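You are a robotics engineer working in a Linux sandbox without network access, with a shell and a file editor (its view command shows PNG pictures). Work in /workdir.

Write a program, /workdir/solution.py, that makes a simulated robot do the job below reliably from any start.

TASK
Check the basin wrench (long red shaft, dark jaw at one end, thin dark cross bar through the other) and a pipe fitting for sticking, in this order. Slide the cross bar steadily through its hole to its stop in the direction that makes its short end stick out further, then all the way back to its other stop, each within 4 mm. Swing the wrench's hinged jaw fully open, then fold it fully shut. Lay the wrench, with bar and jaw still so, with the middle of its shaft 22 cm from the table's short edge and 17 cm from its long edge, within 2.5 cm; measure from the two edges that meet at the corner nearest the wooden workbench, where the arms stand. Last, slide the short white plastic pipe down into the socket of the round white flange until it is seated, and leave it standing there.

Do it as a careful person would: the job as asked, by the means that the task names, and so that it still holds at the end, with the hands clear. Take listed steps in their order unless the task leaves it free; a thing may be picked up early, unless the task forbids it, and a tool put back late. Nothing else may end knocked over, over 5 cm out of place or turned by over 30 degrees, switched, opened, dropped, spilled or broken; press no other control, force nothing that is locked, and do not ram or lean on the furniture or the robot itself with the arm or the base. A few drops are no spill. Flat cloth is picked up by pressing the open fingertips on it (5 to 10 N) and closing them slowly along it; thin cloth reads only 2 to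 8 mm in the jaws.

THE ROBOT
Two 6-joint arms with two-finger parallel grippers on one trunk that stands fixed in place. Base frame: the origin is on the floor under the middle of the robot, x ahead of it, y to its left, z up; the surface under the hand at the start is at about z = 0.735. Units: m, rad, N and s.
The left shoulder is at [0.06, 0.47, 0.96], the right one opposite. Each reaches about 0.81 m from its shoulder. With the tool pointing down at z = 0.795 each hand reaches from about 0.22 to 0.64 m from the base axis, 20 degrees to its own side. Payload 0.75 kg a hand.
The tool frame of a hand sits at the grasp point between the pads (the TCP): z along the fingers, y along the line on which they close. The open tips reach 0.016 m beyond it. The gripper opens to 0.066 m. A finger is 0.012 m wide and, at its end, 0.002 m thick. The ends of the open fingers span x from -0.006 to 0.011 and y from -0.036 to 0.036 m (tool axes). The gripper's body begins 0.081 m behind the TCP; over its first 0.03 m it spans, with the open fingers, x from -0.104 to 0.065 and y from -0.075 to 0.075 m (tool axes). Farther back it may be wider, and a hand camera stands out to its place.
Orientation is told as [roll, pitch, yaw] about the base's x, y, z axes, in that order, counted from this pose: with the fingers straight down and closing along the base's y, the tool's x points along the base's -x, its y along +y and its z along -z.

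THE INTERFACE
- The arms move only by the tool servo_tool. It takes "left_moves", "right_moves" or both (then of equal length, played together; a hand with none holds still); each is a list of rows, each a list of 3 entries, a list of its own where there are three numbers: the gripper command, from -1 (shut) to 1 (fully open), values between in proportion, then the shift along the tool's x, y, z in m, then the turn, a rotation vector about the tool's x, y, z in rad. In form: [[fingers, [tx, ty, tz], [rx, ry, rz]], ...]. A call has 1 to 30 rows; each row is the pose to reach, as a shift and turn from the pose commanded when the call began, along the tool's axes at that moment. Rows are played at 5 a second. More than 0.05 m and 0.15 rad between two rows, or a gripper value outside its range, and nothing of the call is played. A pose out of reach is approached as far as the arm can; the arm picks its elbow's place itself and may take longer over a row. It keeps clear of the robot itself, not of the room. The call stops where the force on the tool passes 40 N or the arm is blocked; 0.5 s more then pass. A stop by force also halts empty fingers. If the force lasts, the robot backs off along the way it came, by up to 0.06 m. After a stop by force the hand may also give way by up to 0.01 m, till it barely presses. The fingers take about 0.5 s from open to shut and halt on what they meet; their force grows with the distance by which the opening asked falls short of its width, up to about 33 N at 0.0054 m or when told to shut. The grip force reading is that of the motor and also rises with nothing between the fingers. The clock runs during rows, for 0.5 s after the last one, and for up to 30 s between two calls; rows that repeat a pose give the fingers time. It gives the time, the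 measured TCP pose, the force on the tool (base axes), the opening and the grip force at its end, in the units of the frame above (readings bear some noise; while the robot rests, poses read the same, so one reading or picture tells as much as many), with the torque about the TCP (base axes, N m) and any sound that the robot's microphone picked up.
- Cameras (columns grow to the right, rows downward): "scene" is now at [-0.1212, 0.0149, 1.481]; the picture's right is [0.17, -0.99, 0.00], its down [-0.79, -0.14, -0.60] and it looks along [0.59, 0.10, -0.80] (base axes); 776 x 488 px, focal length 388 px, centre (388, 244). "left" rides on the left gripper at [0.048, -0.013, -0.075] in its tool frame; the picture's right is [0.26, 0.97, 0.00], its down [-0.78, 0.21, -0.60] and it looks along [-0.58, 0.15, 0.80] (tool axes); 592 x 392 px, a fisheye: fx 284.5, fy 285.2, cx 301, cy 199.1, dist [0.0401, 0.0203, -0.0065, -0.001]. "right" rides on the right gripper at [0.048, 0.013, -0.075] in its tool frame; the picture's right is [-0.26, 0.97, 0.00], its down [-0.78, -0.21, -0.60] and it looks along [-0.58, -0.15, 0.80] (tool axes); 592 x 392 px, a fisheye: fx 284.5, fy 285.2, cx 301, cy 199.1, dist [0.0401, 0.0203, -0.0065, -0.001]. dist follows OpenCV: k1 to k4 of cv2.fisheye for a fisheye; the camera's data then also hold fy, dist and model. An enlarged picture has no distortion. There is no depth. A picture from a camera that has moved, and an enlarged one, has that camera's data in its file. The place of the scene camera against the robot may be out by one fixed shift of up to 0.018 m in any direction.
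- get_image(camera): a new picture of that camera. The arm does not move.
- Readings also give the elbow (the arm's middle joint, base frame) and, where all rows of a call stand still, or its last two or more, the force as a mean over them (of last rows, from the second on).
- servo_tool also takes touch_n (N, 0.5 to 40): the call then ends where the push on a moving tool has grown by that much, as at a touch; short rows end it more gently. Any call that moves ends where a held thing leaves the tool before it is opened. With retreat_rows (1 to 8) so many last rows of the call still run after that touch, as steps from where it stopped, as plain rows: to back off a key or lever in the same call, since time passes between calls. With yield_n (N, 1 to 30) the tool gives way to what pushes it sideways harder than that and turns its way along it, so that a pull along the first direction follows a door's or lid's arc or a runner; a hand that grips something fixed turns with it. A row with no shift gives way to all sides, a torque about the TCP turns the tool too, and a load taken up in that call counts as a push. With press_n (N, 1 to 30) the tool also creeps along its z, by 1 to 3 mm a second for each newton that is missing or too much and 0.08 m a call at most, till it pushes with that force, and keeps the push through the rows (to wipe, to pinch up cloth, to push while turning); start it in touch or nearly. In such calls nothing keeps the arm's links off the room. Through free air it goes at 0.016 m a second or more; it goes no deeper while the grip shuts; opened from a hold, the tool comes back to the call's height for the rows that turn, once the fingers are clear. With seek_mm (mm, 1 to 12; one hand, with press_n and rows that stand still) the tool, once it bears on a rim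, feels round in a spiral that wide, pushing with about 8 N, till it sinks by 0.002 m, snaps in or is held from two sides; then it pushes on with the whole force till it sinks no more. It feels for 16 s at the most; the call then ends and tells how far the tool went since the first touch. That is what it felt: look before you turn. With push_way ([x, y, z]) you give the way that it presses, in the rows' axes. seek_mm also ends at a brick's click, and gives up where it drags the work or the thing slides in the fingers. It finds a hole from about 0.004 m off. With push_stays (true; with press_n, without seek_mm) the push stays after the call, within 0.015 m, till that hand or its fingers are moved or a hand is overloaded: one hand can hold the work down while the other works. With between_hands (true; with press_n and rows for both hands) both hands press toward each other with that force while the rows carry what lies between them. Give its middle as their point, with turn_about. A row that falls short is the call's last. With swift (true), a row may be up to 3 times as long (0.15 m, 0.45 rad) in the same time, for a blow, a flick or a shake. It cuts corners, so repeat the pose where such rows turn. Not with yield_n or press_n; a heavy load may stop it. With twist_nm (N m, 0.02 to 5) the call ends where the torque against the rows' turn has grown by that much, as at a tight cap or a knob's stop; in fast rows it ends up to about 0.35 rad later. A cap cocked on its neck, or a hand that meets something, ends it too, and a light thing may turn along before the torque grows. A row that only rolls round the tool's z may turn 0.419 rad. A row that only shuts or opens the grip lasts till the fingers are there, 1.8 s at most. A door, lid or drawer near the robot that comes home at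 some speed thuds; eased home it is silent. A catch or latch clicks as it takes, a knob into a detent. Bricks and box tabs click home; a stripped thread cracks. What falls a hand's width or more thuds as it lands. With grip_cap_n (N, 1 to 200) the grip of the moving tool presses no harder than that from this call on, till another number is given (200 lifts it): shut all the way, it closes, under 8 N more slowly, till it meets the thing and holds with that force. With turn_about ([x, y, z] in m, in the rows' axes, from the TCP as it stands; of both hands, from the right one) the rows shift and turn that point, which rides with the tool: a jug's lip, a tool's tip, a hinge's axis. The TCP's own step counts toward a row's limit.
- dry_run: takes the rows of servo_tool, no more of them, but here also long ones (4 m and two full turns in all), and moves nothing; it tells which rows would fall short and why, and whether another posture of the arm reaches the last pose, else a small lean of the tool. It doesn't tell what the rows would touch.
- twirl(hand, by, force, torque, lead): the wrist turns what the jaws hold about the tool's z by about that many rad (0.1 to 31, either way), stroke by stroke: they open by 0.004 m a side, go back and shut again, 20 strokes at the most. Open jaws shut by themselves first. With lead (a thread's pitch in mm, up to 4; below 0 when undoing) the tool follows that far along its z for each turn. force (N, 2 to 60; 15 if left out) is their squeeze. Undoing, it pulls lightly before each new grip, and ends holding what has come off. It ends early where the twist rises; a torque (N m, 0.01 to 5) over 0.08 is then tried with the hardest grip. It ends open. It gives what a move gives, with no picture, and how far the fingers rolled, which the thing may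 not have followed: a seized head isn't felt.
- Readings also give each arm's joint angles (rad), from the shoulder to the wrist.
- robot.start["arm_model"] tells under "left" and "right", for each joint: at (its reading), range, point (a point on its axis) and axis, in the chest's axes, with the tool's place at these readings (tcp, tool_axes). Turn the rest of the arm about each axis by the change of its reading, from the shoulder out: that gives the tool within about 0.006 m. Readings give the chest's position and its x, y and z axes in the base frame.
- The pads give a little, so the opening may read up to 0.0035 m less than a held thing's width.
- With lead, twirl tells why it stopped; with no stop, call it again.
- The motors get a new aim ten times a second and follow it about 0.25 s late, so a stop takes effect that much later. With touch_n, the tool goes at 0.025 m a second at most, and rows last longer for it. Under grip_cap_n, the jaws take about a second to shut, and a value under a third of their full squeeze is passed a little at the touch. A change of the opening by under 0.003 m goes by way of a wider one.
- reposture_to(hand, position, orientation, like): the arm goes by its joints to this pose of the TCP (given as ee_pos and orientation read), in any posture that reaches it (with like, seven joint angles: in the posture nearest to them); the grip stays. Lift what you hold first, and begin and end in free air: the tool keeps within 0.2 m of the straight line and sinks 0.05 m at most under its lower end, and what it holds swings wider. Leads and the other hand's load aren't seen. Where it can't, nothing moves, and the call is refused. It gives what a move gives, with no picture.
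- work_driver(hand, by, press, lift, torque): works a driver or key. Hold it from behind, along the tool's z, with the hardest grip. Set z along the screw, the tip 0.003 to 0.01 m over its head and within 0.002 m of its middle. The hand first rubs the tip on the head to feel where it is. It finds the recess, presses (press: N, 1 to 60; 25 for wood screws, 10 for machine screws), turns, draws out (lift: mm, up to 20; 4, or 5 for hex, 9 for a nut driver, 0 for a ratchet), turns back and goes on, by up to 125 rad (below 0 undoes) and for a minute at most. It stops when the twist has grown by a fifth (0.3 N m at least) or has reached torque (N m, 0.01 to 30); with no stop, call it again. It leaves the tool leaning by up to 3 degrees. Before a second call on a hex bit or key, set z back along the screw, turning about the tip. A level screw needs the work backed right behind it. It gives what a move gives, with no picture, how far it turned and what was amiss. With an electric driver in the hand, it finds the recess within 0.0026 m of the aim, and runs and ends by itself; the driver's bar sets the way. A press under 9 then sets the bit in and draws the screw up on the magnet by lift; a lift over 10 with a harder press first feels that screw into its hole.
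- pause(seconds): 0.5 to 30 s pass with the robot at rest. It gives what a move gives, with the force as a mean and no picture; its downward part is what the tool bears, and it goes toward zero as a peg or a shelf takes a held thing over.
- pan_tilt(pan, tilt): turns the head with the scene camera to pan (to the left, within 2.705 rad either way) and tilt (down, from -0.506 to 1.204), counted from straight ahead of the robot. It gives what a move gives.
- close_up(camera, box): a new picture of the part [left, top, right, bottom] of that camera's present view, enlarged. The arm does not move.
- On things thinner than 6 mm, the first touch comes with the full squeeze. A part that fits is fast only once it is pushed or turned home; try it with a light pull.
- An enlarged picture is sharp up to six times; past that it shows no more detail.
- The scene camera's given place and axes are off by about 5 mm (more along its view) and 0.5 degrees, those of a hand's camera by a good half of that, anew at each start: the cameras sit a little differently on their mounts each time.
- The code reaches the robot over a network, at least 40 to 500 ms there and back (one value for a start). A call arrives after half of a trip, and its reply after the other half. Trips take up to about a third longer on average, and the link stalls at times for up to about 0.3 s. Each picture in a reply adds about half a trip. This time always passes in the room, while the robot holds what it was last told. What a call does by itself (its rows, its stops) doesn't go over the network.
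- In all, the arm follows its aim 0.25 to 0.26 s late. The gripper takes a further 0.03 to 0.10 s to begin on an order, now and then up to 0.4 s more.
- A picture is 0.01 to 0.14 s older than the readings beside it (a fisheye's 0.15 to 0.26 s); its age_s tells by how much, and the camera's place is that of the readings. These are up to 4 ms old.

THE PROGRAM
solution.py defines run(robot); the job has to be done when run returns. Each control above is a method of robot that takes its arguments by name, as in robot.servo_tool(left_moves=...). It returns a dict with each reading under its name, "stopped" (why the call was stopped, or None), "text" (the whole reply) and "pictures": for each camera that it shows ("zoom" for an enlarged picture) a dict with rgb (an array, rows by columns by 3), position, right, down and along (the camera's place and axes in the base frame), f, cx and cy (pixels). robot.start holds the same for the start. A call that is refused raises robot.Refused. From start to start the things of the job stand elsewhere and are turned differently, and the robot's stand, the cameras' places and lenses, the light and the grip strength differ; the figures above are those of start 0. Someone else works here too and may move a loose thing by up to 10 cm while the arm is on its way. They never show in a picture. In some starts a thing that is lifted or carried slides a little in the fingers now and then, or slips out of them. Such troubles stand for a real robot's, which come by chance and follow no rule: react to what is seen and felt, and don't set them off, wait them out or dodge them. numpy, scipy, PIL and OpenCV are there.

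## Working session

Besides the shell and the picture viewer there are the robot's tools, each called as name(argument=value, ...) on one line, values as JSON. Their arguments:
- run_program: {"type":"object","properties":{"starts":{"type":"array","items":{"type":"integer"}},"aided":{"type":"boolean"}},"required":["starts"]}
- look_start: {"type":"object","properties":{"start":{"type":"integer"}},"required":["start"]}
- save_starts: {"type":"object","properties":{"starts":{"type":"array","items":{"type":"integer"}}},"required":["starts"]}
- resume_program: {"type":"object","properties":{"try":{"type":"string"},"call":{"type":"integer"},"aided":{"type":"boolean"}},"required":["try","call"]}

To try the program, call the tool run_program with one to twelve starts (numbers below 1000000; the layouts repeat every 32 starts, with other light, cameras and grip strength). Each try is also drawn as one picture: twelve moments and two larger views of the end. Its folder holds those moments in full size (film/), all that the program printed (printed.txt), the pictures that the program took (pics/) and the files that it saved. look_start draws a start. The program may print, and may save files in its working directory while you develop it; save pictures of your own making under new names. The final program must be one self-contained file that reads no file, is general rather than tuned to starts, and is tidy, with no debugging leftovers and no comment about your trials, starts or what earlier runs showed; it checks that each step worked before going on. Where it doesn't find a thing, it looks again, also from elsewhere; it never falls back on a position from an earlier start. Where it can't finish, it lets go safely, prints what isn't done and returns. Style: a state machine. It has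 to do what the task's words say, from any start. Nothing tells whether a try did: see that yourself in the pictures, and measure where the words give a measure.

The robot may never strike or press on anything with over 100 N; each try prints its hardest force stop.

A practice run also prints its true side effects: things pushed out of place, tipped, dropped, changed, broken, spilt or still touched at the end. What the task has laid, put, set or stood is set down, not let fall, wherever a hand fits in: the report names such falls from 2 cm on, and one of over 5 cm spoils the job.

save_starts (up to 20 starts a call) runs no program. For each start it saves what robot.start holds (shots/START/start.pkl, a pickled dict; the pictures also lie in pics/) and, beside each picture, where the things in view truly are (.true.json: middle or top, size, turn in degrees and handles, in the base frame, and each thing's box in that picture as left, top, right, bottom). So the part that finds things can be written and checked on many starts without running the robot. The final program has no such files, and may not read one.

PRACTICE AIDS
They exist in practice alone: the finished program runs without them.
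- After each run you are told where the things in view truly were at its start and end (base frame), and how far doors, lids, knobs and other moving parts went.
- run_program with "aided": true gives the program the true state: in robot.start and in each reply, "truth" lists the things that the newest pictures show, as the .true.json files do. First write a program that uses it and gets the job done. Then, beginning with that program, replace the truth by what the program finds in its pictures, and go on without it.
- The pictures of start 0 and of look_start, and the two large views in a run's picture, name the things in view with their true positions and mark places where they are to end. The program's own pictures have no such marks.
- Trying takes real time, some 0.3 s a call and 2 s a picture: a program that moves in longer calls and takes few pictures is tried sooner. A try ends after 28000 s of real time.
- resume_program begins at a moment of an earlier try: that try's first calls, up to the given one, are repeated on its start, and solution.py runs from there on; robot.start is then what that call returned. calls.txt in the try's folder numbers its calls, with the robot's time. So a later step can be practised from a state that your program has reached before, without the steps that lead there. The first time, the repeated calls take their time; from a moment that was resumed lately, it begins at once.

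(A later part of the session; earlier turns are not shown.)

run_program(starts=[577,578,579,580,581,582,583,584,585,586,587,588])

```text
start 577: the program ran to its end; ended at 543 s after 255 calls; force stops 0; side effects: none; picture: runs/102_start577/film.png
truly, at the start (base frame, m): wrench cross bar middle [0.243, 0.091, 0.744], slid to 0.008 (shut 0.0, open 0.03); wrench jaw middle [0.461, 0.258, 0.746], turned to 0.2 degrees (shut 0.0, open 60.0); basin wrench middle [0.353, 0.162, 0.745], turned 46.0 degrees; white pipe stub middle [0.358, -0.076, 0.746], turned 89.0 degrees; socket flange middle [0.419, 0.059, 0.751], turned 163.0 degrees; bagged supply tube middle [0.344, 0.286, 0.745], turned 43.0 degrees; brad box middle [0.569, 0.353, 0.746], turned 108.0 degrees; solder spool middle [0.645, 0.325, 0.756], turned 5.0 degrees; large roller wheel middle [0.501, 0.14, 0.747], turned to 0.7 degrees (shut 0.0, open 360.0); rubber eraser block middle [0.517, -0.142, 0.747], turned 35.0 degrees; square key middle [0.544, -0.14, 0.742], turned -56.0 degrees; rubber stopper middle [0.539, -0.167, 0.746], turned 45.0 degrees; carpenter pencil middle [0.569, -0.103, 0.741], turned 27.0 degrees; torpedo level middle [0.647, 0.234, 0.747], turned 136.0 degrees; midget wrench pouch middle [0.587, 0.057, 0.738], turned 44.0 degrees; steel coupler middle [0.569, -0.141, 0.744], turned 45.0 degrees
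truly, at the end (base frame, m): wrench cross bar middle [0.273, -0.011, 0.744], slid to 0.0006 (shut 0.0, open 0.03); wrench jaw middle [0.463, 0.19, 0.746], turned to 0.1 degrees (shut 0.0, open 60.0); basin wrench middle [0.374, 0.076, 0.745], turned 57.0 degrees; white pipe stub middle [0.438, 0.039, 0.796], turned 65.0 degrees; socket flange middle [0.437, 0.039, 0.751], turned 163.0 degrees; bagged supply tube middle [0.344, 0.286, 0.745], turned 43.0 degrees
truly, parts that move: wrench cross bar slides from 0 (shut) to 30 (open) mm: 8 at the start, -0 to 30 on the way, 0.6 at the end; wrench jaw turns from 0 (shut) to 60 (open) degrees: 0.2 at the start, -0 to 60 on the way, 0.1 at the end; large roller wheel turns from 0 (shut) to 360 (open) degrees: 0.7 at the start, 0.7 to 0.7 on the way, 0.7 at the end; left tool box latch turns from 0 (shut) to 100 (open) degrees: 84 at the start, 84 to 84 on the way, 84 at the end; small roller wheel turns from 0 (shut) to 360 (open) degrees: 0.4 at the start, 0.4 to 0.4 on the way, 0.4 at the end
Trouble: the left arm was stopped: stopped in row 10 (left hand): the held thing left the tool; the commanded pose is now the measured one
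The job is done.

start 578: the program ran to its end; ended at 389 s after 230 calls; force stops 0; side effects: none; picture: runs/102_start578/film.png
truly, at the start (base frame, m): wrench cross bar middle [0.25, 0.102, 0.744], slid to 0.008 (shut 0.0, open 0.03); wrench jaw middle [0.469, 0.269, 0.746], turned to 0.2 degrees (shut 0.0, open 60.0); basin wrench middle [0.36, 0.174, 0.745], turned 46.0 degrees; white pipe stub middle [0.423, -0.058, 0.746], turned -161.0 degrees; socket flange middle [0.419, 0.078, 0.751], turned -48.0 degrees; bagged supply tube middle [0.344, 0.286, 0.745], turned 43.0 degrees; brad box middle [0.569, 0.353, 0.746], turned 108.0 degrees; solder spool middle [0.645, 0.325, 0.756], turned 5.0 degrees; large roller wheel middle [0.501, 0.14, 0.747], turned to 0.7 degrees (shut 0.0, open 360.0); rubber eraser block middle [0.517, -0.142, 0.747], turned 35.0 degrees; torpedo level middle [0.647, 0.234, 0.747], turned 136.0 degrees; square key middle [0.544, -0.14, 0.742], turned -56.0 degrees; rubber stopper middle [0.539, -0.167, 0.746], turned 45.0 degrees; spline roller middle [0.59, 0.135, 0.747], turned -3.0 degrees; carpenter pencil middle [0.569, -0.104, 0.741], turned 27.0 degrees; midget wrench pouch middle [0.587, 0.056, 0.738], turned 44.0 degrees
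truly, at the end (base frame, m): wrench cross bar middle [0.287, -0.018, 0.744], slid to 0.0 (shut 0.0, open 0.03); wrench jaw middle [0.446, 0.209, 0.746], turned to -0.0 degrees (shut 0.0, open 60.0); basin wrench middle [0.375, 0.083, 0.745], turned 66.0 degrees; white pipe stub middle [0.449, 0.072, 0.796], turned 162.0 degrees; socket flange middle [0.449, 0.072, 0.751], turned -48.0 degrees; bagged supply tube middle [0.344, 0.286, 0.745], turned 43.0 degrees; left tool box latch middle [0.701, -0.408, 0.924], turned to 84.0 degrees (shut 0.0, open 100.0)
truly, parts that move: wrench cross bar slides from 0 (shut) to 30 (open) mm: 8 at the start, -0 to 30 on the way, 0 at the end; wrench jaw turns from 0 (shut) to 60 (open) degrees: 0.2 at the start, 0 to 60 on the way, -0 at the end; large roller wheel turns from 0 (shut) to 360 (open) degrees: 0.7 at the start, 0.7 to 0.7 on the way, 0.7 at the end; left tool box latch turns from 0 (shut) to 100 (open) degrees: 84 at the start, 84 to 84 on the way, 84 at the end; small roller wheel turns from 0 (shut) to 360 (open) degrees: 0.4 at the start, 0.4 to 0.4 on the way, 0.4 at the end
The job is done.

start 579: the program ran to its end; ended at 414 s after 240 calls; force stops 0; side effects: none; picture: runs/102_start579/film.png
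truly, at the start (base frame, m): wrench cross bar middle [0.299, 0.085, 0.745], slid to 0.008 (shut 0.0, open 0.03); wrench jaw middle [0.518, 0.252, 0.746], turned to 0.2 degrees (shut 0.0, open 60.0); basin wrench middle [0.41, 0.156, 0.745], turned 46.0 degrees; white pipe stub middle [0.429, -0.156, 0.746], turned 11.0 degrees; socket flange middle [0.436, 0.045, 0.751], turned 44.0 degrees; bagged supply tube middle [0.379, 0.251, 0.745], turned 43.0 degrees; large roller wheel middle [0.536, 0.103, 0.747], turned to 0.8 degrees (shut 0.0, open 360.0); rubber eraser block middle [0.552, -0.177, 0.747], turned 35.0 degrees; square key middle [0.58, -0.175, 0.742], turned -56.0 degrees; brad box middle [0.604, 0.317, 0.746], turned 108.0 degrees; midget wrench pouch middle [0.622, 0.021, 0.738], turned 44.0 degrees; carpenter pencil middle [0.604, -0.139, 0.741], turned 27.0 degrees; rubber stopper middle [0.574, -0.202, 0.746], turned 45.0 degrees; steel coupler middle [0.604, -0.177, 0.744], turned 45.0 degrees; spline roller middle [0.625, 0.099, 0.747], turned -3.0 degrees; rubber washer middle [0.623, -0.156, 0.74], turned 45.0 degrees
truly, at the end (base frame, m): wrench cross bar middle [0.401, -0.096, 0.744], slid to 0.0 (shut 0.0, open 0.03); wrench jaw middle [0.38, 0.179, 0.746], turned to 0.1 degrees (shut 0.0, open 60.0); basin wrench middle [0.405, 0.037, 0.745], turned 105.0 degrees; folding table top [0.778, -0.141, 0.735], turned -45.0 degrees; white pipe stub middle [0.473, 0.074, 0.796], turned -56.0 degrees; socket flange middle [0.473, 0.074, 0.751], turned 43.0 degrees; bagged supply tube middle [0.379, 0.251, 0.745], turned 43.0 degrees
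truly, parts that move: wrench cross bar slides from 0 (shut) to 30 (open) mm: 8 at the start, -0 to 30 on the way, 0 at the end; wrench jaw turns from 0 (shut) to 60 (open) degrees: 0.2 at the start, -0 to 60 on the way, 0.1 at the end; large roller wheel turns from 0 (shut) to 360 (open) degrees: 0.8 at the start, 0.8 to 0.8 on the way, 0.8 at the end; small roller wheel turns from 0 (shut) to 360 (open) degrees: 0.1 at the start, 0.1 to 0.1 on the way, 0.1 at the end
The job is done.

start 580: the program ran to its end; ended at 385 s after 184 calls; force stops 0; side effects: none; picture: runs/102_start580/film.png
truly, at the start (base frame, m): wrench cross bar middle [0.232, 0.001, 0.744], slid to 0.008 (shut 0.0, open 0.03); wrench jaw middle [0.451, 0.168, 0.746], turned to 0.2 degrees (shut 0.0, open 60.0); basin wrench middle [0.343, 0.072, 0.745], turned 46.0 degrees; white pipe stub middle [0.368, -0.037, 0.746], turned 60.0 degrees; socket flange middle [0.447, 0.071, 0.751], turned 38.0 degrees; brad box middle [0.569, 0.353, 0.746], turned 108.0 degrees; solder spool middle [0.645, 0.325, 0.756], turned 5.0 degrees; bagged supply tube middle [0.344, 0.286, 0.745], turned 43.0 degrees; torpedo level middle [0.647, 0.234, 0.747], turned 136.0 degrees; large roller wheel middle [0.501, 0.14, 0.747], turned to 0.7 degrees (shut 0.0, open 360.0); spline roller middle [0.59, 0.135, 0.747], turned -3.0 degrees; bagged drain plug middle [0.73, 0.245, 0.775], turned -45.0 degrees; large screwdriver middle [0.604, 0.193, 0.748], turned 153.0 degrees; rubber eraser block middle [0.517, -0.142, 0.747], turned 35.0 degrees; square key middle [0.544, -0.14, 0.742], turned -56.0 degrees; midget wrench pouch middle [0.587, 0.056, 0.738], turned 44.0 degrees
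truly, at the end (base frame, m): wrench cross bar middle [0.277, -0.02, 0.744], slid to 0.0 (shut 0.0, open 0.03); wrench jaw middle [0.458, 0.188, 0.746], turned to -0.0 degrees (shut 0.0, open 60.0); basin wrench middle [0.374, 0.071, 0.745], turned 60.0 degrees; folding table top [0.742, -0.106, 0.735], turned -45.0 degrees; white pipe stub middle [0.445, 0.068, 0.796], turned 63.0 degrees; socket flange middle [0.445, 0.068, 0.751], turned 39.0 degrees; bagged supply tube middle [0.344, 0.286, 0.745], turned 43.0 degrees
truly, parts that move: wrench cross bar slides from 0 (shut) to 30 (open) mm: 8 at the start, -0 to 30 on the way, 0 at the end; wrench jaw turns from 0 (shut) to 60 (open) degrees: 0.2 at the start, -0 to 60 on the way, -0 at the end; large roller wheel turns from 0 (shut) to 360 (open) degrees: 0.7 at the start, 0.7 to 0.7 on the way, 0.7 at the end; left tool box latch turns from 0 (shut) to 100 (open) degrees: 84 at the start, 84 to 84 on the way, 84 at the end; small roller wheel turns from 0 (shut) to 360 (open) degrees: 0.4 at the start, 0.4 to 0.4 on the way, 0.4 at the end
The job is done.

start 581: the program ran to its end; ended at 291 s after 165 calls; force stops 0; side effects: none; picture: runs/102_start581/film.png
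truly, at the start (base frame, m): wrench cross bar middle [0.248, -0.08, 0.744], slid to 0.008 (shut 0.0, open 0.03); wrench jaw middle [0.52, -0.117, 0.746], turned to 0.2 degrees (shut 0.0, open 60.0); basin wrench middle [0.376, -0.108, 0.745], turned 1.0 degrees; folding table top [0.45, -0.6, 0.735], turned -90.0 degrees; white pipe stub middle [0.252, -0.333, 0.746], turned -4.0 degrees; socket flange middle [0.38, -0.293, 0.751], turned -90.0 degrees; bagged supply tube middle [0.445, -0.041, 0.745], turned -2.0 degrees; amber screwdriver middle [0.399, -0.454, 0.751], turned -179.0 degrees; yellow pencil middle [0.412, -0.441, 0.744], turned -177.0 degrees; midget wrench pouch middle [0.455, -0.375, 0.738], turned -1.0 degrees; small socket middle [0.502, -0.45, 0.75], turned 0.0 degrees; thin wrench middle [0.455, -0.479, 0.745], turned -4.0 degrees; half-inch wrench middle [0.458, -0.467, 0.741], turned 0.0 degrees; flux brush middle [0.327, -0.445, 0.741], turned 3.0 degrees; large socket middle [0.349, -0.501, 0.748], turned 0.0 degrees; medium wrench middle [0.459, -0.492, 0.742], turned 0.0 degrees
truly, at the end (base frame, m): wrench cross bar middle [0.153, -0.183, 0.744], slid to 0.0 (shut 0.0, open 0.03); wrench jaw middle [0.429, -0.203, 0.746], turned to 0.1 degrees (shut 0.0, open 60.0); basin wrench middle [0.285, -0.207, 0.745], turned 7.0 degrees; folding table top [0.45, -0.6, 0.735], turned -90.0 degrees; white pipe stub middle [0.252, -0.333, 0.746], turned -4.0 degrees; socket flange middle [0.38, -0.293, 0.751], turned -90.0 degrees; left tool box latch middle [0.207, -0.785, 0.924], turned to 84.0 degrees (shut 0.0, open 100.0); screw packet middle [0.319, -0.754, 0.825], turned 4.0 degrees; parts dish middle [0.322, -0.765, 0.83], turned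 1.0 degrees; steel coupler middle [0.302, -0.502, 0.744], turned 0.0 degrees; rubber stopper middle [0.263, -0.499, 0.746], turned 0.0 degrees; wooden dowel middle [0.292, -0.591, 0.741], turned -2.0 degrees; pocket screwdriver middle [0.333, -0.607, 0.744], turned -4.0 degrees; large socket middle [0.349, -0.501, 0.748], turned 0.0 degrees; green cap middle [0.273, -0.619, 0.744], turned 0.0 degrees; steel ferrule middle [0.345, -0.596, 0.742], turned 0.0 degrees
truly, parts that move: wrench cross bar slides from 0 (shut) to 30 (open) mm: 8 at the start, -0 to 30 on the way, 0 at the end; wrench jaw turns from 0 (shut) to 60 (open) degrees: 0.2 at the start, 0 to 60 on the way, 0.1 at the end; large roller wheel turns from 0 (shut) to 360 (open) degrees: 0.7 at the start, 0.7 to 0.7 on the way, 0.7 at the end; small roller wheel turns from 0 (shut) to 360 (open) degrees: 0.4 at the start, 0.4 to 0.4 on the way, 0.4 at the end; left tool box latch turns from 0 (shut) to 100 (open) degrees: 84 at the start, 84 to 84 on the way, 84 at the end
Trouble: the wrench is unclear
Trouble: the wrench is unclear
Trouble: the wrench is unclear
Trouble: the wrench is unclear
Trouble: the wrench is unclear
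Trouble: the wrench is unclear
Trouble: the wrench is unclear
Not done: check that the bar and the jaw have stayed at their stops; seat the pipe in the flange

start 582: the program ran to its end; ended at 348 s after 184 calls; force stops 0; side effects: none; picture: runs/102_start582/film.png
truly, at the start (base frame, m): wrench cross bar middle [0.255, 0.067, 0.744], slid to 0.008 (shut 0.0, open 0.03); wrench jaw middle [0.474, 0.234, 0.746], turned to 0.2 degrees (shut 0.0, open 60.0); basin wrench middle [0.365, 0.139, 0.745], turned 46.0 degrees; white pipe stub middle [0.414, -0.105, 0.746], turned 50.0 degrees; socket flange middle [0.47, 0.03, 0.751], turned -49.0 degrees; bagged supply tube middle [0.379, 0.251, 0.745], turned 43.0 degrees; brad box middle [0.604, 0.317, 0.746], turned 108.0 degrees; solder spool middle [0.681, 0.29, 0.756], turned 5.0 degrees; large roller wheel middle [0.537, 0.104, 0.747], turned to 0.7 degrees (shut 0.0, open 360.0); rubber eraser block middle [0.552, -0.177, 0.747], turned 35.0 degrees; torpedo level middle [0.683, 0.198, 0.747], turned 136.0 degrees; square key middle [0.58, -0.175, 0.742], turned -56.0 degrees
truly, at the end (base frame, m): wrench cross bar middle [0.33, -0.063, 0.744], slid to 0.0 (shut 0.0, open 0.03); wrench jaw middle [0.471, 0.175, 0.746], turned to 0.0 degrees (shut 0.0, open 60.0); basin wrench middle [0.41, 0.044, 0.745], turned 70.0 degrees; folding table top [0.778, -0.141, 0.735], turned -45.0 degrees; white pipe stub middle [0.477, 0.038, 0.796], turned -7.0 degrees; socket flange middle [0.477, 0.038, 0.751], turned -50.0 degrees; bagged supply tube middle [0.379, 0.251, 0.745], turned 43.0 degrees
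truly, parts that move: wrench cross bar slides from 0 (shut) to 30 (open) mm: 8 at the start, -0 to 30 on the way, 0 at the end; wrench jaw turns from 0 (shut) to 60 (open) degrees: 0.2 at the start, -0 to 60 on the way, 0 at the end; large roller wheel turns from 0 (shut) to 360 (open) degrees: 0.7 at the start, 0.7 to 0.7 on the way, 0.7 at the end; small roller wheel turns from 0 (shut) to 360 (open) degrees: 0.4 at the start, 0.4 to 0.4 on the way, 0.4 at the end
The job is done.

start 583: the program ran to its end; ended at 427 s after 208 calls; force stops 0; side effects: none; picture: runs/102_start583/film.png
truly, at the start (base frame, m): wrench cross bar middle [0.241, -0.009, 0.744], slid to 0.008 (shut 0.0, open 0.03); wrench jaw middle [0.46, 0.157, 0.746], turned to 0.2 degrees (shut 0.0, open 60.0); basin wrench middle [0.352, 0.062, 0.745], turned 46.0 degrees; white pipe stub middle [0.412, -0.135, 0.746], turned 87.0 degrees; socket flange middle [0.453, 0.021, 0.751], turned 133.0 degrees; bagged supply tube middle [0.379, 0.251, 0.745], turned 43.0 degrees; large roller wheel middle [0.537, 0.104, 0.747], turned to 0.7 degrees (shut 0.0, open 360.0); brad box middle [0.604, 0.318, 0.746], turned 108.0 degrees; square key middle [0.58, -0.175, 0.742], turned -56.0 degrees; rubber stopper middle [0.574, -0.202, 0.746], turned 45.0 degrees; steel coupler middle [0.604, -0.176, 0.744], turned 45.0 degrees; solder spool middle [0.681, 0.29, 0.756], turned 5.0 degrees; midget wrench pouch middle [0.622, 0.021, 0.738], turned 44.0 degrees; rubber washer middle [0.623, -0.155, 0.74], turned 45.0 degrees; large socket middle [0.637, -0.143, 0.748], turned 45.0 degrees; spline roller middle [0.625, 0.1, 0.747], turned -3.0 degrees
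truly, at the end (base frame, m): wrench cross bar middle [0.309, -0.041, 0.744], slid to 0.0001 (shut 0.0, open 0.03); wrench jaw middle [0.507, 0.153, 0.746], turned to 0.0 degrees (shut 0.0, open 60.0); basin wrench middle [0.414, 0.042, 0.745], turned 55.0 degrees; folding table top [0.778, -0.141, 0.735], turned -45.0 degrees; white pipe stub middle [0.472, 0.011, 0.796], turned -65.0 degrees; socket flange middle [0.472, 0.011, 0.751], turned 134.0 degrees; bagged supply tube middle [0.379, 0.251, 0.745], turned 43.0 degrees
truly, parts that move: wrench cross bar slides from 0 (shut) to 30 (open) mm: 8 at the start, -0 to 30 on the way, 0.1 at the end; wrench jaw turns from 0 (shut) to 60 (open) degrees: 0.2 at the start, -0 to 60 on the way, 0 at the end; large roller wheel turns from 0 (shut) to 360 (open) degrees: 0.7 at the start, 0.7 to 0.7 on the way, 0.7 at the end; small roller wheel turns from 0 (shut) to 360 (open) degrees: 0.4 at the start, 0.4 to 0.4 on the way, 0.4 at the end; left tool box latch turns from 0 (shut) to 100 (open) degrees: 84 at the start, 84 to 84 on the way, 84 at the end
The job is done.

start 584: the program ran to its end; ended at 350 s after 205 calls; force stops 0; side effects: none; picture: runs/102_start584/film.png
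truly, at the start (base frame, m): wrench cross bar middle [0.275, 0.003, 0.744], slid to 0.008 (shut 0.0, open 0.03); wrench jaw middle [0.494, 0.17, 0.746], turned to 0.2 degrees (shut 0.0, open 60.0); basin wrench middle [0.386, 0.075, 0.745], turned 46.0 degrees; white pipe stub middle [0.456, -0.203, 0.746], turned 134.0 degrees; socket flange middle [0.462, 0.018, 0.751], turned 44.0 degrees; bagged supply tube middle [0.379, 0.251, 0.745], turned 43.0 degrees; brad box middle [0.604, 0.317, 0.746], turned 108.0 degrees; large roller wheel middle [0.537, 0.104, 0.747], turned to 0.7 degrees (shut 0.0, open 360.0); rubber eraser block middle [0.552, -0.177, 0.747], turned 35.0 degrees; solder spool middle [0.681, 0.29, 0.756], turned 5.0 degrees; square key middle [0.58, -0.175, 0.742], turned -56.0 degrees; spline roller middle [0.625, 0.099, 0.747], turned -3.0 degrees; rubber stopper middle [0.574, -0.202, 0.746], turned 45.0 degrees; torpedo level middle [0.683, 0.198, 0.747], turned 136.0 degrees; brass slug middle [0.6, -0.157, 0.741], turned 45.0 degrees; carpenter pencil middle [0.604, -0.139, 0.741], turned 27.0 degrees
truly, at the end (base frame, m): wrench cross bar middle [0.436, -0.115, 0.744], slid to 0.0 (shut 0.0, open 0.03); wrench jaw middle [0.393, 0.158, 0.746], turned to 0.0 degrees (shut 0.0, open 60.0); basin wrench middle [0.43, 0.018, 0.745], turned 110.0 degrees; folding table top [0.778, -0.141, 0.735], turned -45.0 degrees; white pipe stub middle [0.491, 0.045, 0.796], turned 154.0 degrees; socket flange middle [0.491, 0.045, 0.751], turned 44.0 degrees; bagged supply tube middle [0.379, 0.251, 0.745], turned 43.0 degrees
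truly, parts that move: wrench cross bar slides from 0 (shut) to 30 (open) mm: 8 at the start, -0 to 30 on the way, 0 at the end; wrench jaw turns from 0 (shut) to 60 (open) degrees: 0.2 at the start, 0 to 60 on the way, 0 at the end; large roller wheel turns from 0 (shut) to 360 (open) degrees: 0.7 at the start, 0.7 to 0.7 on the way, 0.7 at the end; small roller wheel turns from 0 (shut) to 360 (open) degrees: 0.4 at the start, 0.4 to 0.4 on the way, 0.4 at the end
The job is done.

start 585: the program ran to its end; ended at 404 s after 207 calls; force stops 0; side effects: none; picture: runs/102_start585/film.png
truly, at the start (base frame, m): wrench cross bar middle [0.279, 0.003, 0.744], slid to 0.008 (shut 0.0, open 0.03); wrench jaw middle [0.498, 0.17, 0.746], turned to 0.2 degrees (shut 0.0, open 60.0); basin wrench middle [0.39, 0.075, 0.745], turned 46.0 degrees; white pipe stub middle [0.387, -0.086, 0.746], turned -31.0 degrees; socket flange middle [0.495, -0.028, 0.751], turned 36.0 degrees; bagged supply tube middle [0.379, 0.251, 0.745], turned 43.0 degrees; large roller wheel middle [0.537, 0.104, 0.747], turned to 0.7 degrees (shut 0.0, open 360.0); rubber stopper middle [0.574, -0.202, 0.746], turned 45.0 degrees; steel coupler middle [0.604, -0.177, 0.744], turned 45.0 degrees; midget wrench pouch middle [0.622, 0.021, 0.738], turned 44.0 degrees; rubber washer middle [0.623, -0.156, 0.74], turned 45.0 degrees; large socket middle [0.636, -0.143, 0.748], turned 45.0 degrees; spline roller middle [0.625, 0.099, 0.747], turned -3.0 degrees; brad box middle [0.604, 0.317, 0.746], turned 108.0 degrees
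truly, at the end (base frame, m): wrench cross bar middle [0.279, 0.051, 0.744], slid to 0.0 (shut 0.0, open 0.03); wrench jaw middle [0.556, 0.046, 0.746], turned to 0.0 degrees (shut 0.0, open 60.0); basin wrench middle [0.412, 0.035, 0.745], turned 10.0 degrees; folding table top [0.778, -0.141, 0.735], turned -45.0 degrees; white pipe stub middle [0.496, -0.025, 0.796], turned -67.0 degrees; socket flange middle [0.496, -0.025, 0.751], turned 36.0 degrees; bagged supply tube middle [0.379, 0.251, 0.745], turned 43.0 degrees
truly, parts that move: wrench cross bar slides from 0 (shut) to 30 (open) mm: 8 at the start, -0 to 30 on the way, 0 at the end; wrench jaw turns from 0 (shut) to 60 (open) degrees: 0.2 at the start, -0 to 60 on the way, 0 at the end; large roller wheel turns from 0 (shut) to 360 (open) degrees: 0.7 at the start, 0.7 to 0.7 on the way, 0.7 at the end; small roller wheel turns from 0 (shut) to 360 (open) degrees: 0.4 at the start, 0.4 to 0.4 on the way, 0.4 at the end; left tool box latch turns from 0 (shut) to 100 (open) degrees: 84 at the start, 84 to 84 on the way, 84 at the end
The job is done.

start 586: the program ran to its end; ended at 422 s after 235 calls; force stops 0; side effects: none; picture: runs/102_start586/film.png
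truly, at the start (base frame, m): wrench cross bar middle [0.323, 0.077, 0.744], slid to 0.008 (shut 0.0, open 0.03); wrench jaw middle [0.542, 0.244, 0.746], turned to 0.2 degrees (shut 0.0, open 60.0); basin wrench middle [0.433, 0.149, 0.745], turned 46.0 degrees; white pipe stub middle [0.3, -0.055, 0.746], turned -35.0 degrees; socket flange middle [0.451, -0.003, 0.751], turned 16.0 degrees; bagged supply tube middle [0.379, 0.251, 0.745], turned 43.0 degrees; brad box middle [0.604, 0.317, 0.746], turned 108.0 degrees; large roller wheel middle [0.536, 0.103, 0.747], turned to 0.8 degrees (shut 0.0, open 360.0); solder spool middle [0.681, 0.29, 0.756], turned 5.0 degrees; rubber eraser block middle [0.552, -0.177, 0.747], turned 35.0 degrees; torpedo level middle [0.683, 0.198, 0.747], turned 136.0 degrees; square key middle [0.58, -0.175, 0.742], turned -56.0 degrees; spline roller middle [0.625, 0.099, 0.747], turned -3.0 degrees; rubber stopper middle [0.574, -0.202, 0.746], turned 45.0 degrees; carpenter pencil middle [0.604, -0.139, 0.741], turned 27.0 degrees; brass slug middle [0.6, -0.157, 0.741], turned 45.0 degrees
truly, at the end (base frame, m): wrench cross bar middle [0.302, -0.037, 0.744], slid to 0.0005 (shut 0.0, open 0.03); wrench jaw middle [0.507, 0.149, 0.746], turned to -0.0 degrees (shut 0.0, open 60.0); basin wrench middle [0.41, 0.042, 0.745], turned 53.0 degrees; white pipe stub middle [0.451, 0.0, 0.796], turned -65.0 degrees; socket flange middle [0.451, 0.0, 0.751], turned 16.0 degrees; bagged supply tube middle [0.379, 0.251, 0.745], turned 43.0 degrees
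truly, parts that move: wrench cross bar slides from 0 (shut) to 30 (open) mm: 8 at the start, -0 to 30 on the way, 0.5 at the end; wrench jaw turns from 0 (shut) to 60 (open) degrees: 0.2 at the start, -0 to 60 on the way, -0 at the end; large roller wheel turns from 0 (shut) to 360 (open) degrees: 0.8 at the start, 0.8 to 0.8 on the way, 0.8 at the end; small roller wheel turns from 0 (shut) to 360 (open) degrees: 0.1 at the start, 0.1 to 0.1 on the way, 0.1 at the end; left tool box latch turns from 0 (shut) to 100 (open) degrees: 84 at the start, 84 to 84 on the way, 84 at the end
The job is done.

start 587: the program ran to its end; ended at 485 s after 268 calls; force stops 0; side effects: none; picture: runs/102_start587/film.png
truly, at the start (base frame, m): wrench cross bar middle [0.235, 0.009, 0.744], slid to 0.008 (shut 0.0, open 0.03); wrench jaw middle [0.454, 0.176, 0.746], turned to 0.2 degrees (shut 0.0, open 60.0); basin wrench middle [0.346, 0.08, 0.745], turned 46.0 degrees; white pipe stub middle [0.348, -0.066, 0.746], turned -176.0 degrees; socket flange middle [0.47, 0.016, 0.751], turned 144.0 degrees; bagged supply tube middle [0.379, 0.251, 0.745], turned 43.0 degrees; large roller wheel middle [0.537, 0.104, 0.747], turned to 0.7 degrees (shut 0.0, open 360.0); brad box middle [0.604, 0.318, 0.746], turned 108.0 degrees; rubber eraser block middle [0.552, -0.177, 0.747], turned 35.0 degrees; square key middle [0.58, -0.175, 0.742], turned -56.0 degrees; rubber stopper middle [0.574, -0.202, 0.746], turned 45.0 degrees; brass slug middle [0.6, -0.156, 0.741], turned 45.0 degrees; carpenter pencil middle [0.604, -0.139, 0.741], turned 27.0 degrees; spline roller middle [0.625, 0.1, 0.747], turned -3.0 degrees; solder spool middle [0.681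, 0.29, 0.756], turned 5.0 degrees; steel coupler middle [0.604, -0.176, 0.744], turned 45.0 degrees
truly, at the end (base frame, m): wrench cross bar middle [0.308, -0.036, 0.744], slid to 0.0 (shut 0.0, open 0.03); wrench jaw middle [0.508, 0.155, 0.746], turned to 0.1 degrees (shut 0.0, open 60.0); basin wrench middle [0.414, 0.045, 0.745], turned 55.0 degrees; folding table top [0.778, -0.141, 0.735], turned -45.0 degrees; white pipe stub middle [0.471, 0.016, 0.796], turned 100.0 degrees; socket flange middle [0.471, 0.016, 0.751], turned 145.0 degrees; bagged supply tube middle [0.379, 0.251, 0.745], turned 43.0 degrees
truly, parts that move: wrench cross bar slides from 0 (shut) to 30 (open) mm: 8 at the start, -0 to 30 on the way, 0 at the end; wrench jaw turns from 0 (shut) to 60 (open) degrees: 0.2 at the start, -0 to 60 on the way, 0.1 at the end; large roller wheel turns from 0 (shut) to 360 (open) degrees: 0.7 at the start, 0.7 to 0.7 on the way, 0.7 at the end; small roller wheel turns from 0 (shut) to 360 (open) degrees: 0.4 at the start, 0.4 to 0.4 on the way, 0.4 at the end
Trouble: the basin wrench is not where it was
The job is done.

start 588: the program ran to its end; ended at 362 s after 206 calls; force stops 0; side effects: none; picture: runs/102_start588/film.png
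truly, at the start (base frame, m): wrench cross bar middle [0.241, 0.063, 0.744], slid to 0.008 (shut 0.0, open 0.03); wrench jaw middle [0.46, 0.229, 0.746], turned to 0.2 degrees (shut 0.0, open 60.0); basin wrench middle [0.352, 0.134, 0.745], turned 46.0 degrees; white pipe stub middle [0.351, -0.069, 0.746], turned 53.0 degrees; socket flange middle [0.501, -0.068, 0.751], turned -131.0 degrees; bagged supply tube middle [0.379, 0.251, 0.745], turned 43.0 degrees; brad box middle [0.604, 0.317, 0.746], turned 108.0 degrees; large roller wheel middle [0.537, 0.104, 0.747], turned to 0.7 degrees (shut 0.0, open 360.0); solder spool middle [0.681, 0.29, 0.756], turned 5.0 degrees; rubber eraser block middle [0.552, -0.177, 0.747], turned 35.0 degrees; square key middle [0.58, -0.175, 0.742], turned -56.0 degrees; midget wrench pouch middle [0.622, 0.021, 0.738], turned 44.0 degrees; carpenter pencil middle [0.604, -0.139, 0.741], turned 27.0 degrees; rubber stopper middle [0.574, -0.202, 0.746], turned 45.0 degrees; spline roller middle [0.625, 0.099, 0.747], turned -3.0 degrees; steel coupler middle [0.604, -0.177, 0.744], turned 45.0 degrees
truly, at the end (base frame, m): wrench cross bar middle [0.28, 0.051, 0.744], slid to 0.0001 (shut 0.0, open 0.03); wrench jaw middle [0.556, 0.044, 0.746], turned to 0.0 degrees (shut 0.0, open 60.0); basin wrench middle [0.412, 0.033, 0.745], turned 9.0 degrees; folding table top [0.778, -0.141, 0.735], turned -45.0 degrees; white pipe stub middle [0.501, -0.067, 0.796], turned -74.0 degrees; socket flange middle [0.501, -0.067, 0.751], turned -131.0 degrees; bagged supply tube middle [0.379, 0.251, 0.745], turned 43.0 degrees
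truly, parts that move: wrench cross bar slides from 0 (shut) to 30 (open) mm: 8 at the start, -0 to 30 on the way, 0.1 at the end; wrench jaw turns from 0 (shut) to 60 (open) degrees: 0.2 at the start, 0 to 60 on the way, 0 at the end; large roller wheel turns from 0 (shut) to 360 (open) degrees: 0.7 at the start, 0.7 to 0.7 on the way, 0.7 at the end; small roller wheel turns from 0 (shut) to 360 (open) degrees: 0.4 at the start, 0.4 to 0.4 on the way, 0.4 at the end; left tool box latch turns from 0 (shut) to 100 (open) degrees: 84 at the start, 84 to 84 on the way, 84 at the end
The job is done.
```

```bash
cd /workdir; ls runs | tail -30; cat runs/102_start581/printed.txt; echo ----; cat runs/102_start584/printed.txt; ls runs/102_start584/pics | head -40; wc -l src/*.py
```

```text
095_start556
096_start556
097_start556
098_start556
099_start556
100_start556
101_start565
101_start566
101_start567
101_start568
101_start569
101_start570
101_start571
101_start572
101_start573
101_start574
101_start575
101_start576
102_start577
102_start578
102_start579
102_start580
102_start581
102_start582
102_start583
102_start584
102_start585
102_start586
102_start587
102_start588
Trouble: the wrench is unclear
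Trouble: the wrench is unclear
Trouble: the wrench is unclear
Trouble: the wrench is unclear
Trouble: the wrench is unclear
Trouble: the wrench is unclear
Trouble: the wrench is unclear
Not done: check that the bar and the jaw have stayed at their stops; seat the pipe in the flange
----
The job is done.
000_left.json
000_left.png
000_right.json
000_right.png
000_scene.json
000_scene.png
005_zoom.json
005_zoom.png
006_zoom.json
006_zoom.png
007_zoom.json
007_zoom.png
008_zoom.json
008_zoom.png
009_zoom.json
009_zoom.png
011_zoom.json
011_zoom.png
013_zoom.json
013_zoom.png
016_zoom.json
016_zoom.png
018_zoom.json
018_zoom.png
021_zoom.json
021_zoom.png
023_zoom.json
023_zoom.png
026_zoom.json
026_zoom.png
028_zoom.json
028_zoom.png
030_zoom.json
030_zoom.png
033_zoom.json
033_zoom.png
035_zoom.json
035_zoom.png
037_zoom.json
037_zoom.png
   186 src/a_geo.py
   141 src/b_fit.py
   340 src/c_arm.py
   374 src/d_things.py
   228 src/e_bench.py
   274 src/f_plan.py
   583 src/g_job.py
    78 src/z_dev.py
  2204 total
```

```bash
cd /workdir; cat src/e_bench.py
```

```text
# ---------------------------------------------------------------- the table as the scene camera sees it

GOAL_FROM_EDGES = np.array([0.22, 0.17])
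MAP_MIDDLE, MAP_CELLS, MAP_CELL = np.array([0.45, 0.0]), 330, 0.002
LOW_CLUTTER = 0.025
STRAY = 0.11
NO_DISCS = np.zeros((0, 4))


def signed_distance(mask):
    mask = mask.astype(np.uint8)
    return (cv2.distanceTransform(1 - mask, cv2.DIST_L2, 5) - cv2.distanceTransform(mask, cv2.DIST_L2, 5)) * MAP_CELL


def large(mask, area):
    """Those patches of a map that are larger than this."""
    _, patches, stats, _ = cv2.connectedComponentsWithStats(mask)
    return (stats[:, cv2.CC_STAT_AREA] * MAP_CELL ** 2 > area)[patches] & (patches > 0)


def table_map(view):
    """The logarithm of a view's colours against its white, laid on the map, and which cells it shows."""
    rgb, shown = view.from_above(MAP_MIDDLE, MAP_CELLS, MAP_CELL, TABLE)
    return (np.log(rgb + 6.0) - np.log(view.white + 6.0)).astype(np.float32), shown


class Bench:
    """The table, the job's things on it, and a map of all else that lies there."""

    def __init__(self, robot):
        self.robot = robot
        self.table, self.wrench, self.pipe, self.flange = Table(), Wrench(), Pipe(), Flange()
        self.things = [self.wrench, self.flange, self.pipe]
        self.whole = self.middles = self.last_tiles = self.goal = None
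        self.low = self.tall = self.eaves = np.inf
        self.lift = 0.0
        self.told = []

    def look(self, middle=None, half=0.0):
        size = self.robot.start['pictures']['scene']['rgb'].shape[1::-1]
        box = [0, 0, *size]
        if middle is not None:
            uv = self.whole.project(np.c_[middle[:2] + TABLE_CORNERS * half, np.full(4, TABLE)])
            box = np.r_[np.clip(uv.min(0), 0, np.subtract(size, 60)), np.clip(uv.max(0), 60, size)].round().astype(int).tolist()
        view = View(self.robot.close_up(camera='scene', box=box)['pictures']['zoom'])
        view.pose = shifted(view.told, Z * self.lift)
        view.blind = view.hit(view.pixels(), STAND_TOP)[..., 0] < STAND_FRONT + 0.005
        return view

    def lifted(self, views, lift):
        """Corrects the camera's height, in these views and in all later ones."""
        self.lift = lift
        for view in views:
            view.pose = shifted(view.told, Z * lift)
        return views

    def tiles(self):
        self.last_tiles = [self.look(middle, (0.25, 0.3)) for middle in self.middles]
        return self.last_tiles

    def find_table(self, pan):
        def before_robot(places, yaws):
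            return places[..., 0] - TABLE_HALF[0] * abs(np.cos(yaws)) - TABLE_HALF[1] * abs(np.sin(yaws)) > -0.1

        self.robot.pan_tilt(pan=pan, tilt=0.85)
        self.lift = 0.0
        self.middles = [turn(Z * pan) @ [0.43, y, 0] for y in (0, -0.3, 0.3)]
        self.whole = self.look()
        found = self.table.sightings([self.whole], np.array([0.6, 0]), 0.8, allowed=before_robot)
        if not found or found[0][1].support() < 0.4:
            raise Trouble('the table is not found')
        self.table.x = found[0][1].x

    def find_goal(self, tiles):
        """Corrects the camera's height by the wrench's length, then measures off the goal from the corner nearest the robot.
        A jaw that seems a little open is more likely a wrong length."""
        wrench, table = self.wrench, self.table
        view = self.look(wrench.x, wrench.size + 0.01)
        pixel, trials = view.project(wrench.x[:3]), []
        for lift in np.arange(-10, 11) * 0.004:
            for _, fit in wrench.sightings(self.lifted([view], lift), view.hit(pixel, wrench.x[2]), 0.015, 0.03, count=2)[:1]:
                fit = wrench.refined([view], fit)
                trials.append((fit.support() - 0.6 * min(abs(fit.x[ANGLE]), 0.25), lift, fit.x))
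        score, lift, x = max(trials, key=first_of, default=(0, None, None))
        if score < wrench.least_support - 0.15:
            raise Trouble('the wrench is unclear')
        spread = np.r_[0.01, 0.01, 0.005, wrench.spread[3:5], 0.005]
        fit = Fit(self.lifted([view], lift), wrench.bodies, wrench.poses, x, spread, (0.002, 0.001))
        wrench.x = np.r_[fit.x[:2], x[2], fit.x[3:]]
        table.x = table.fit(self.lifted([self.whole] + tiles, lift + x[2] - fit.x[2]), table.x).x
        corner = min(TABLE_CORNERS, key=lambda c: norm(apply(table.pose, [*c * TABLE_HALF, 0])[:2]))
        self.goal = apply(table.pose, [*corner * (TABLE_HALF - GOAL_FROM_EDGES), 0])
        log('table', table.x.round(4), round(float(fit.support()), 2), 'lift', round(self.lift, 4), 'goal', self.goal.round(4))  # dev

    def on_table(self, places, yaws):
        return self.table.inside(places) > 0

    def haunts(self, thing):
        """A test of the places where a thing may lie. Once a hand has held it, that is the place of that grip
        or one where the table has looked different since."""
        if thing.last_held is None:
            return self.on_table
        x, tiles = thing.last_held
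        seen, changed = np.zeros((2, 2 * MAP_CELLS + 1, 2 * MAP_CELLS + 1), np.uint8)
        for pair in zip(tiles, self.last_tiles):
            (before, shown), (now, _) = map(table_map, pair)
            seen |= shown
            changed |= shown & (np.abs(now - before).max(2) > 0.1)
        near = signed_distance(large(changed, 0.0002) | (seen == 0)) < 0.025

        def allowed(places, yaws):
            c, r = np.moveaxis(self.cells(places), -1, 0)
            return self.on_table(places, yaws) & (near[r, c] | (norm(places - x[:2]) < 0.025))

        return allowed

    def on_flange(self, x):
        """Whether the wrench would rest on the flange's plate at this place."""
        return norm(self.wrench.discs(x)[:, :2] - self.flange.x[:2]).min() < PLATE_RADIUS

    def confirm(self, thing):
        """Tells whether a close picture shows the thing at its last known place."""
        return thing.placed and thing.track([self.look(thing.x, thing.size + 0.01)])

    def find(self, thing, views, middles, radius, margin=0.0, allowed=None):
        """Searches pictures for a thing, and takes the best place. The scene camera is not believed against a hand's.
        Away from its last place, the thing must score more by the margin."""
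        found = [(score * thing.clearness(view, fit), fit, view) for view, middle in zip(views, middles)
                 for score, fit in thing.sightings([view], middle, radius, allowed=allowed or self.on_table)]
        log('   find', thing.name, [(round(float(s), 2), round(float(f.support()), 2), f.x[:2].round(3).tolist()) for s, f, _ in sorted(found, key=first_of, reverse=True)[:5]])  # dev
        for score, fit, view in sorted(found, key=first_of, reverse=True):
            believed = view.joints is not None or not thing.refuted(fit.x)
            away = not thing.placed or norm((fit.x - thing.x)[:2]) > 0.02
            if believed and score > thing.least_score + margin * away:
                thing.adopt([view], fit)
                thing.placed = True
                return True
        return False

    def new_place(self, thing, hand_view):
        """Where a thing seems to have been moved to, as seen past the arm at work; else None. Each such place is told only once.
        In the hand's own view, shadows pass for the pipe too easily."""
        view = self.look(thing.x, thing.size + STRAY)
        keep('watch', [hand_view, view], name=thing.name, x=thing.x)  # dev
        if any(fit and norm((fit.x - thing.x)[:2]) < 0.015 for fit in map(thing.spot, ([view], [hand_view]))):
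            return None
        trial, views = copy.copy(thing), [view] if thing is self.pipe else [view, hand_view]
        if self.find(trial, views, [thing.x] * 2, STRAY) and min(norm(trial.x[:2] - x[:2]) for x in [thing.x] + self.told) > 0.02:
            self.told.append(trial.x)
            return trial.x
        return None

    def map_clutter(self, views):
        """Maps the distance to whatever else lies on the table, and to the big dark things, which are tall and overhang their shadows.
        A clear wrapping shows only as a slight dimming round its contents. What reaches up to the wrench may go on behind it.
        The eaves are kept from map to map, for a thing that comes to lie under them hides their shadow."""
        size = 2 * MAP_CELLS + 1
        busy, dim, dark, black = np.zeros((4, size, size), np.uint8)
        for view in views:
            L, shown = table_map(view)
            light = L.mean(2)
            sharp = np.abs(light - cv2.GaussianBlur(light, (0, 0), 1.5)) > 0.09
            busy |= shown & (sharp | (np.ptp(L, axis=2) > 0.6) | (light < -1.7))
            dim |= shown & (np.abs(light - cv2.dilate(cv2.blur(light, (5, 5)), np.ones((41, 41))) + 0.32) < 0.17)
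            dark |= shown & (L.max(2) < -0.8)
            black |= shown & (light < -1.6)
        own, shade = self.covered(views[0], self.things), self.covered(views[0], self.things, 0.7)
        s = np.arange(-MAP_CELLS, MAP_CELLS + 1) * MAP_CELL
        places = np.dstack([*np.meshgrid(s + MAP_MIDDLE[0], s + MAP_MIDDLE[1]), np.full(own.shape, TABLE)])
        busy &= (self.table.inside(places) > 0.022) & (views[0].hit(views[0].project(places), STAND_TOP)[..., 0] > STAND_FRONT + 0.028)
        low = large(cv2.morphologyEx(busy * (1 - shade), cv2.MORPH_CLOSE, np.ones((5, 5))), 0.0001)
        low |= (signed_distance(low) < 0.014) & (busy > own)
        low |= (signed_distance(low) < 0.026) & (cv2.morphologyEx(dim, cv2.MORPH_OPEN, np.ones((4, 4))) > shade)
        dark |= signed_distance(cv2.medianBlur(black * low, 11)) < 0.012
        dark = large(cv2.medianBlur(dark * (1 - own) * (signed_distance(low) < 0.035), 11), 0.008)
        tall = signed_distance(signed_distance(dark) < 0.03) < -0.028
        low |= (signed_distance(low) < 0.016) & (self.covered(views[0], [self.wrench]) > 0)
        self.low, self.tall = signed_distance(low) + 0.003, signed_distance(tall)
        self.eaves = np.minimum(self.eaves, self.tall)

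    def covered(self, view, things, shadow=0.0):
        """A map of what things hide from a view, with shadows that are so long for their height."""
        mask = np.zeros((2 * MAP_CELLS + 1,) * 2, np.uint8)
        for x, y, top, radius in np.vstack([thing.discs() for thing in things]):
            for point in view.hit(view.project([[x, y, TABLE], [x, y, top]]), TABLE):
                cv2.circle(mask, self.cells(point).tolist(), int((radius + 0.009 + shadow * (top - TABLE)) / MAP_CELL), 1, -1)
        return mask

    def cells(self, points):
        return np.clip(np.round((points[..., :2] - MAP_MIDDLE) / MAP_CELL).astype(int) + MAP_CELLS, 0, 2 * MAP_CELLS)

    def clutter_gap(self, discs):
        """How far discs (x, y, the height of their bottom, radius) keep from the clutter."""
        c, r = self.cells(discs).T
        height = discs[:, 2] - TABLE
        layers = (self.low[r, c], LOW_CLUTTER), (np.where(height < LOW_CLUTTER, self.tall[r, c], self.eaves[r, c]), TALL_CLUTTER)
        return min(np.maximum(distance - discs[:, 3], height - top).min() for distance, top in layers)

    def overhang(self, discs):
        """Grows as discs get under the eaves of a tall thing, from where they cannot be lifted high."""
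        c, r = self.cells(discs).T
        return 2 * nearness((self.eaves[r, c] - discs[:, 3]).min())

    def headroom(self, points):
        """How far points must keep over the table to pass the tall things; it falls off steeply beside them."""
        c, r = self.cells(points).T
        return TALL_CLUTTER + 0.008 - 2 * np.maximum(self.eaves[r, c] - 0.012, 0)

    def crowding(self, discs, *but, leeway=0.0):
        """Grows as discs near the clutter or the job's things."""
        others = np.vstack([NO_DISCS] + [thing.discs() for thing in self.things if thing not in but])
        return 0.5 * nearness(self.clutter_gap(discs) - leeway) + nearness(disc_gap(discs, others))

    def exposure(self, discs):
        """Grows as a thing nears the table's rim or goes out of sight behind the robot's stand."""
        rim = (self.table.inside(discs) - discs[:, 3]).min()
        return nearness((rim - 0.01) / 4) + 0.3 * nearness((discs[:, 0].min() - STAND_FRONT - 0.02) / 4)


def disc_gap(discs, others):
    apart = norm(discs[:, None, :2] - others[:, :2]) - discs[:, None, 3] - others[:, 3]
    return np.maximum(apart, discs[:, None, 2] - others[:, 2]).min(initial=1.0)


def nearness(distance):
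    return max(0.0, 1 - distance / 0.006) ** 2
```

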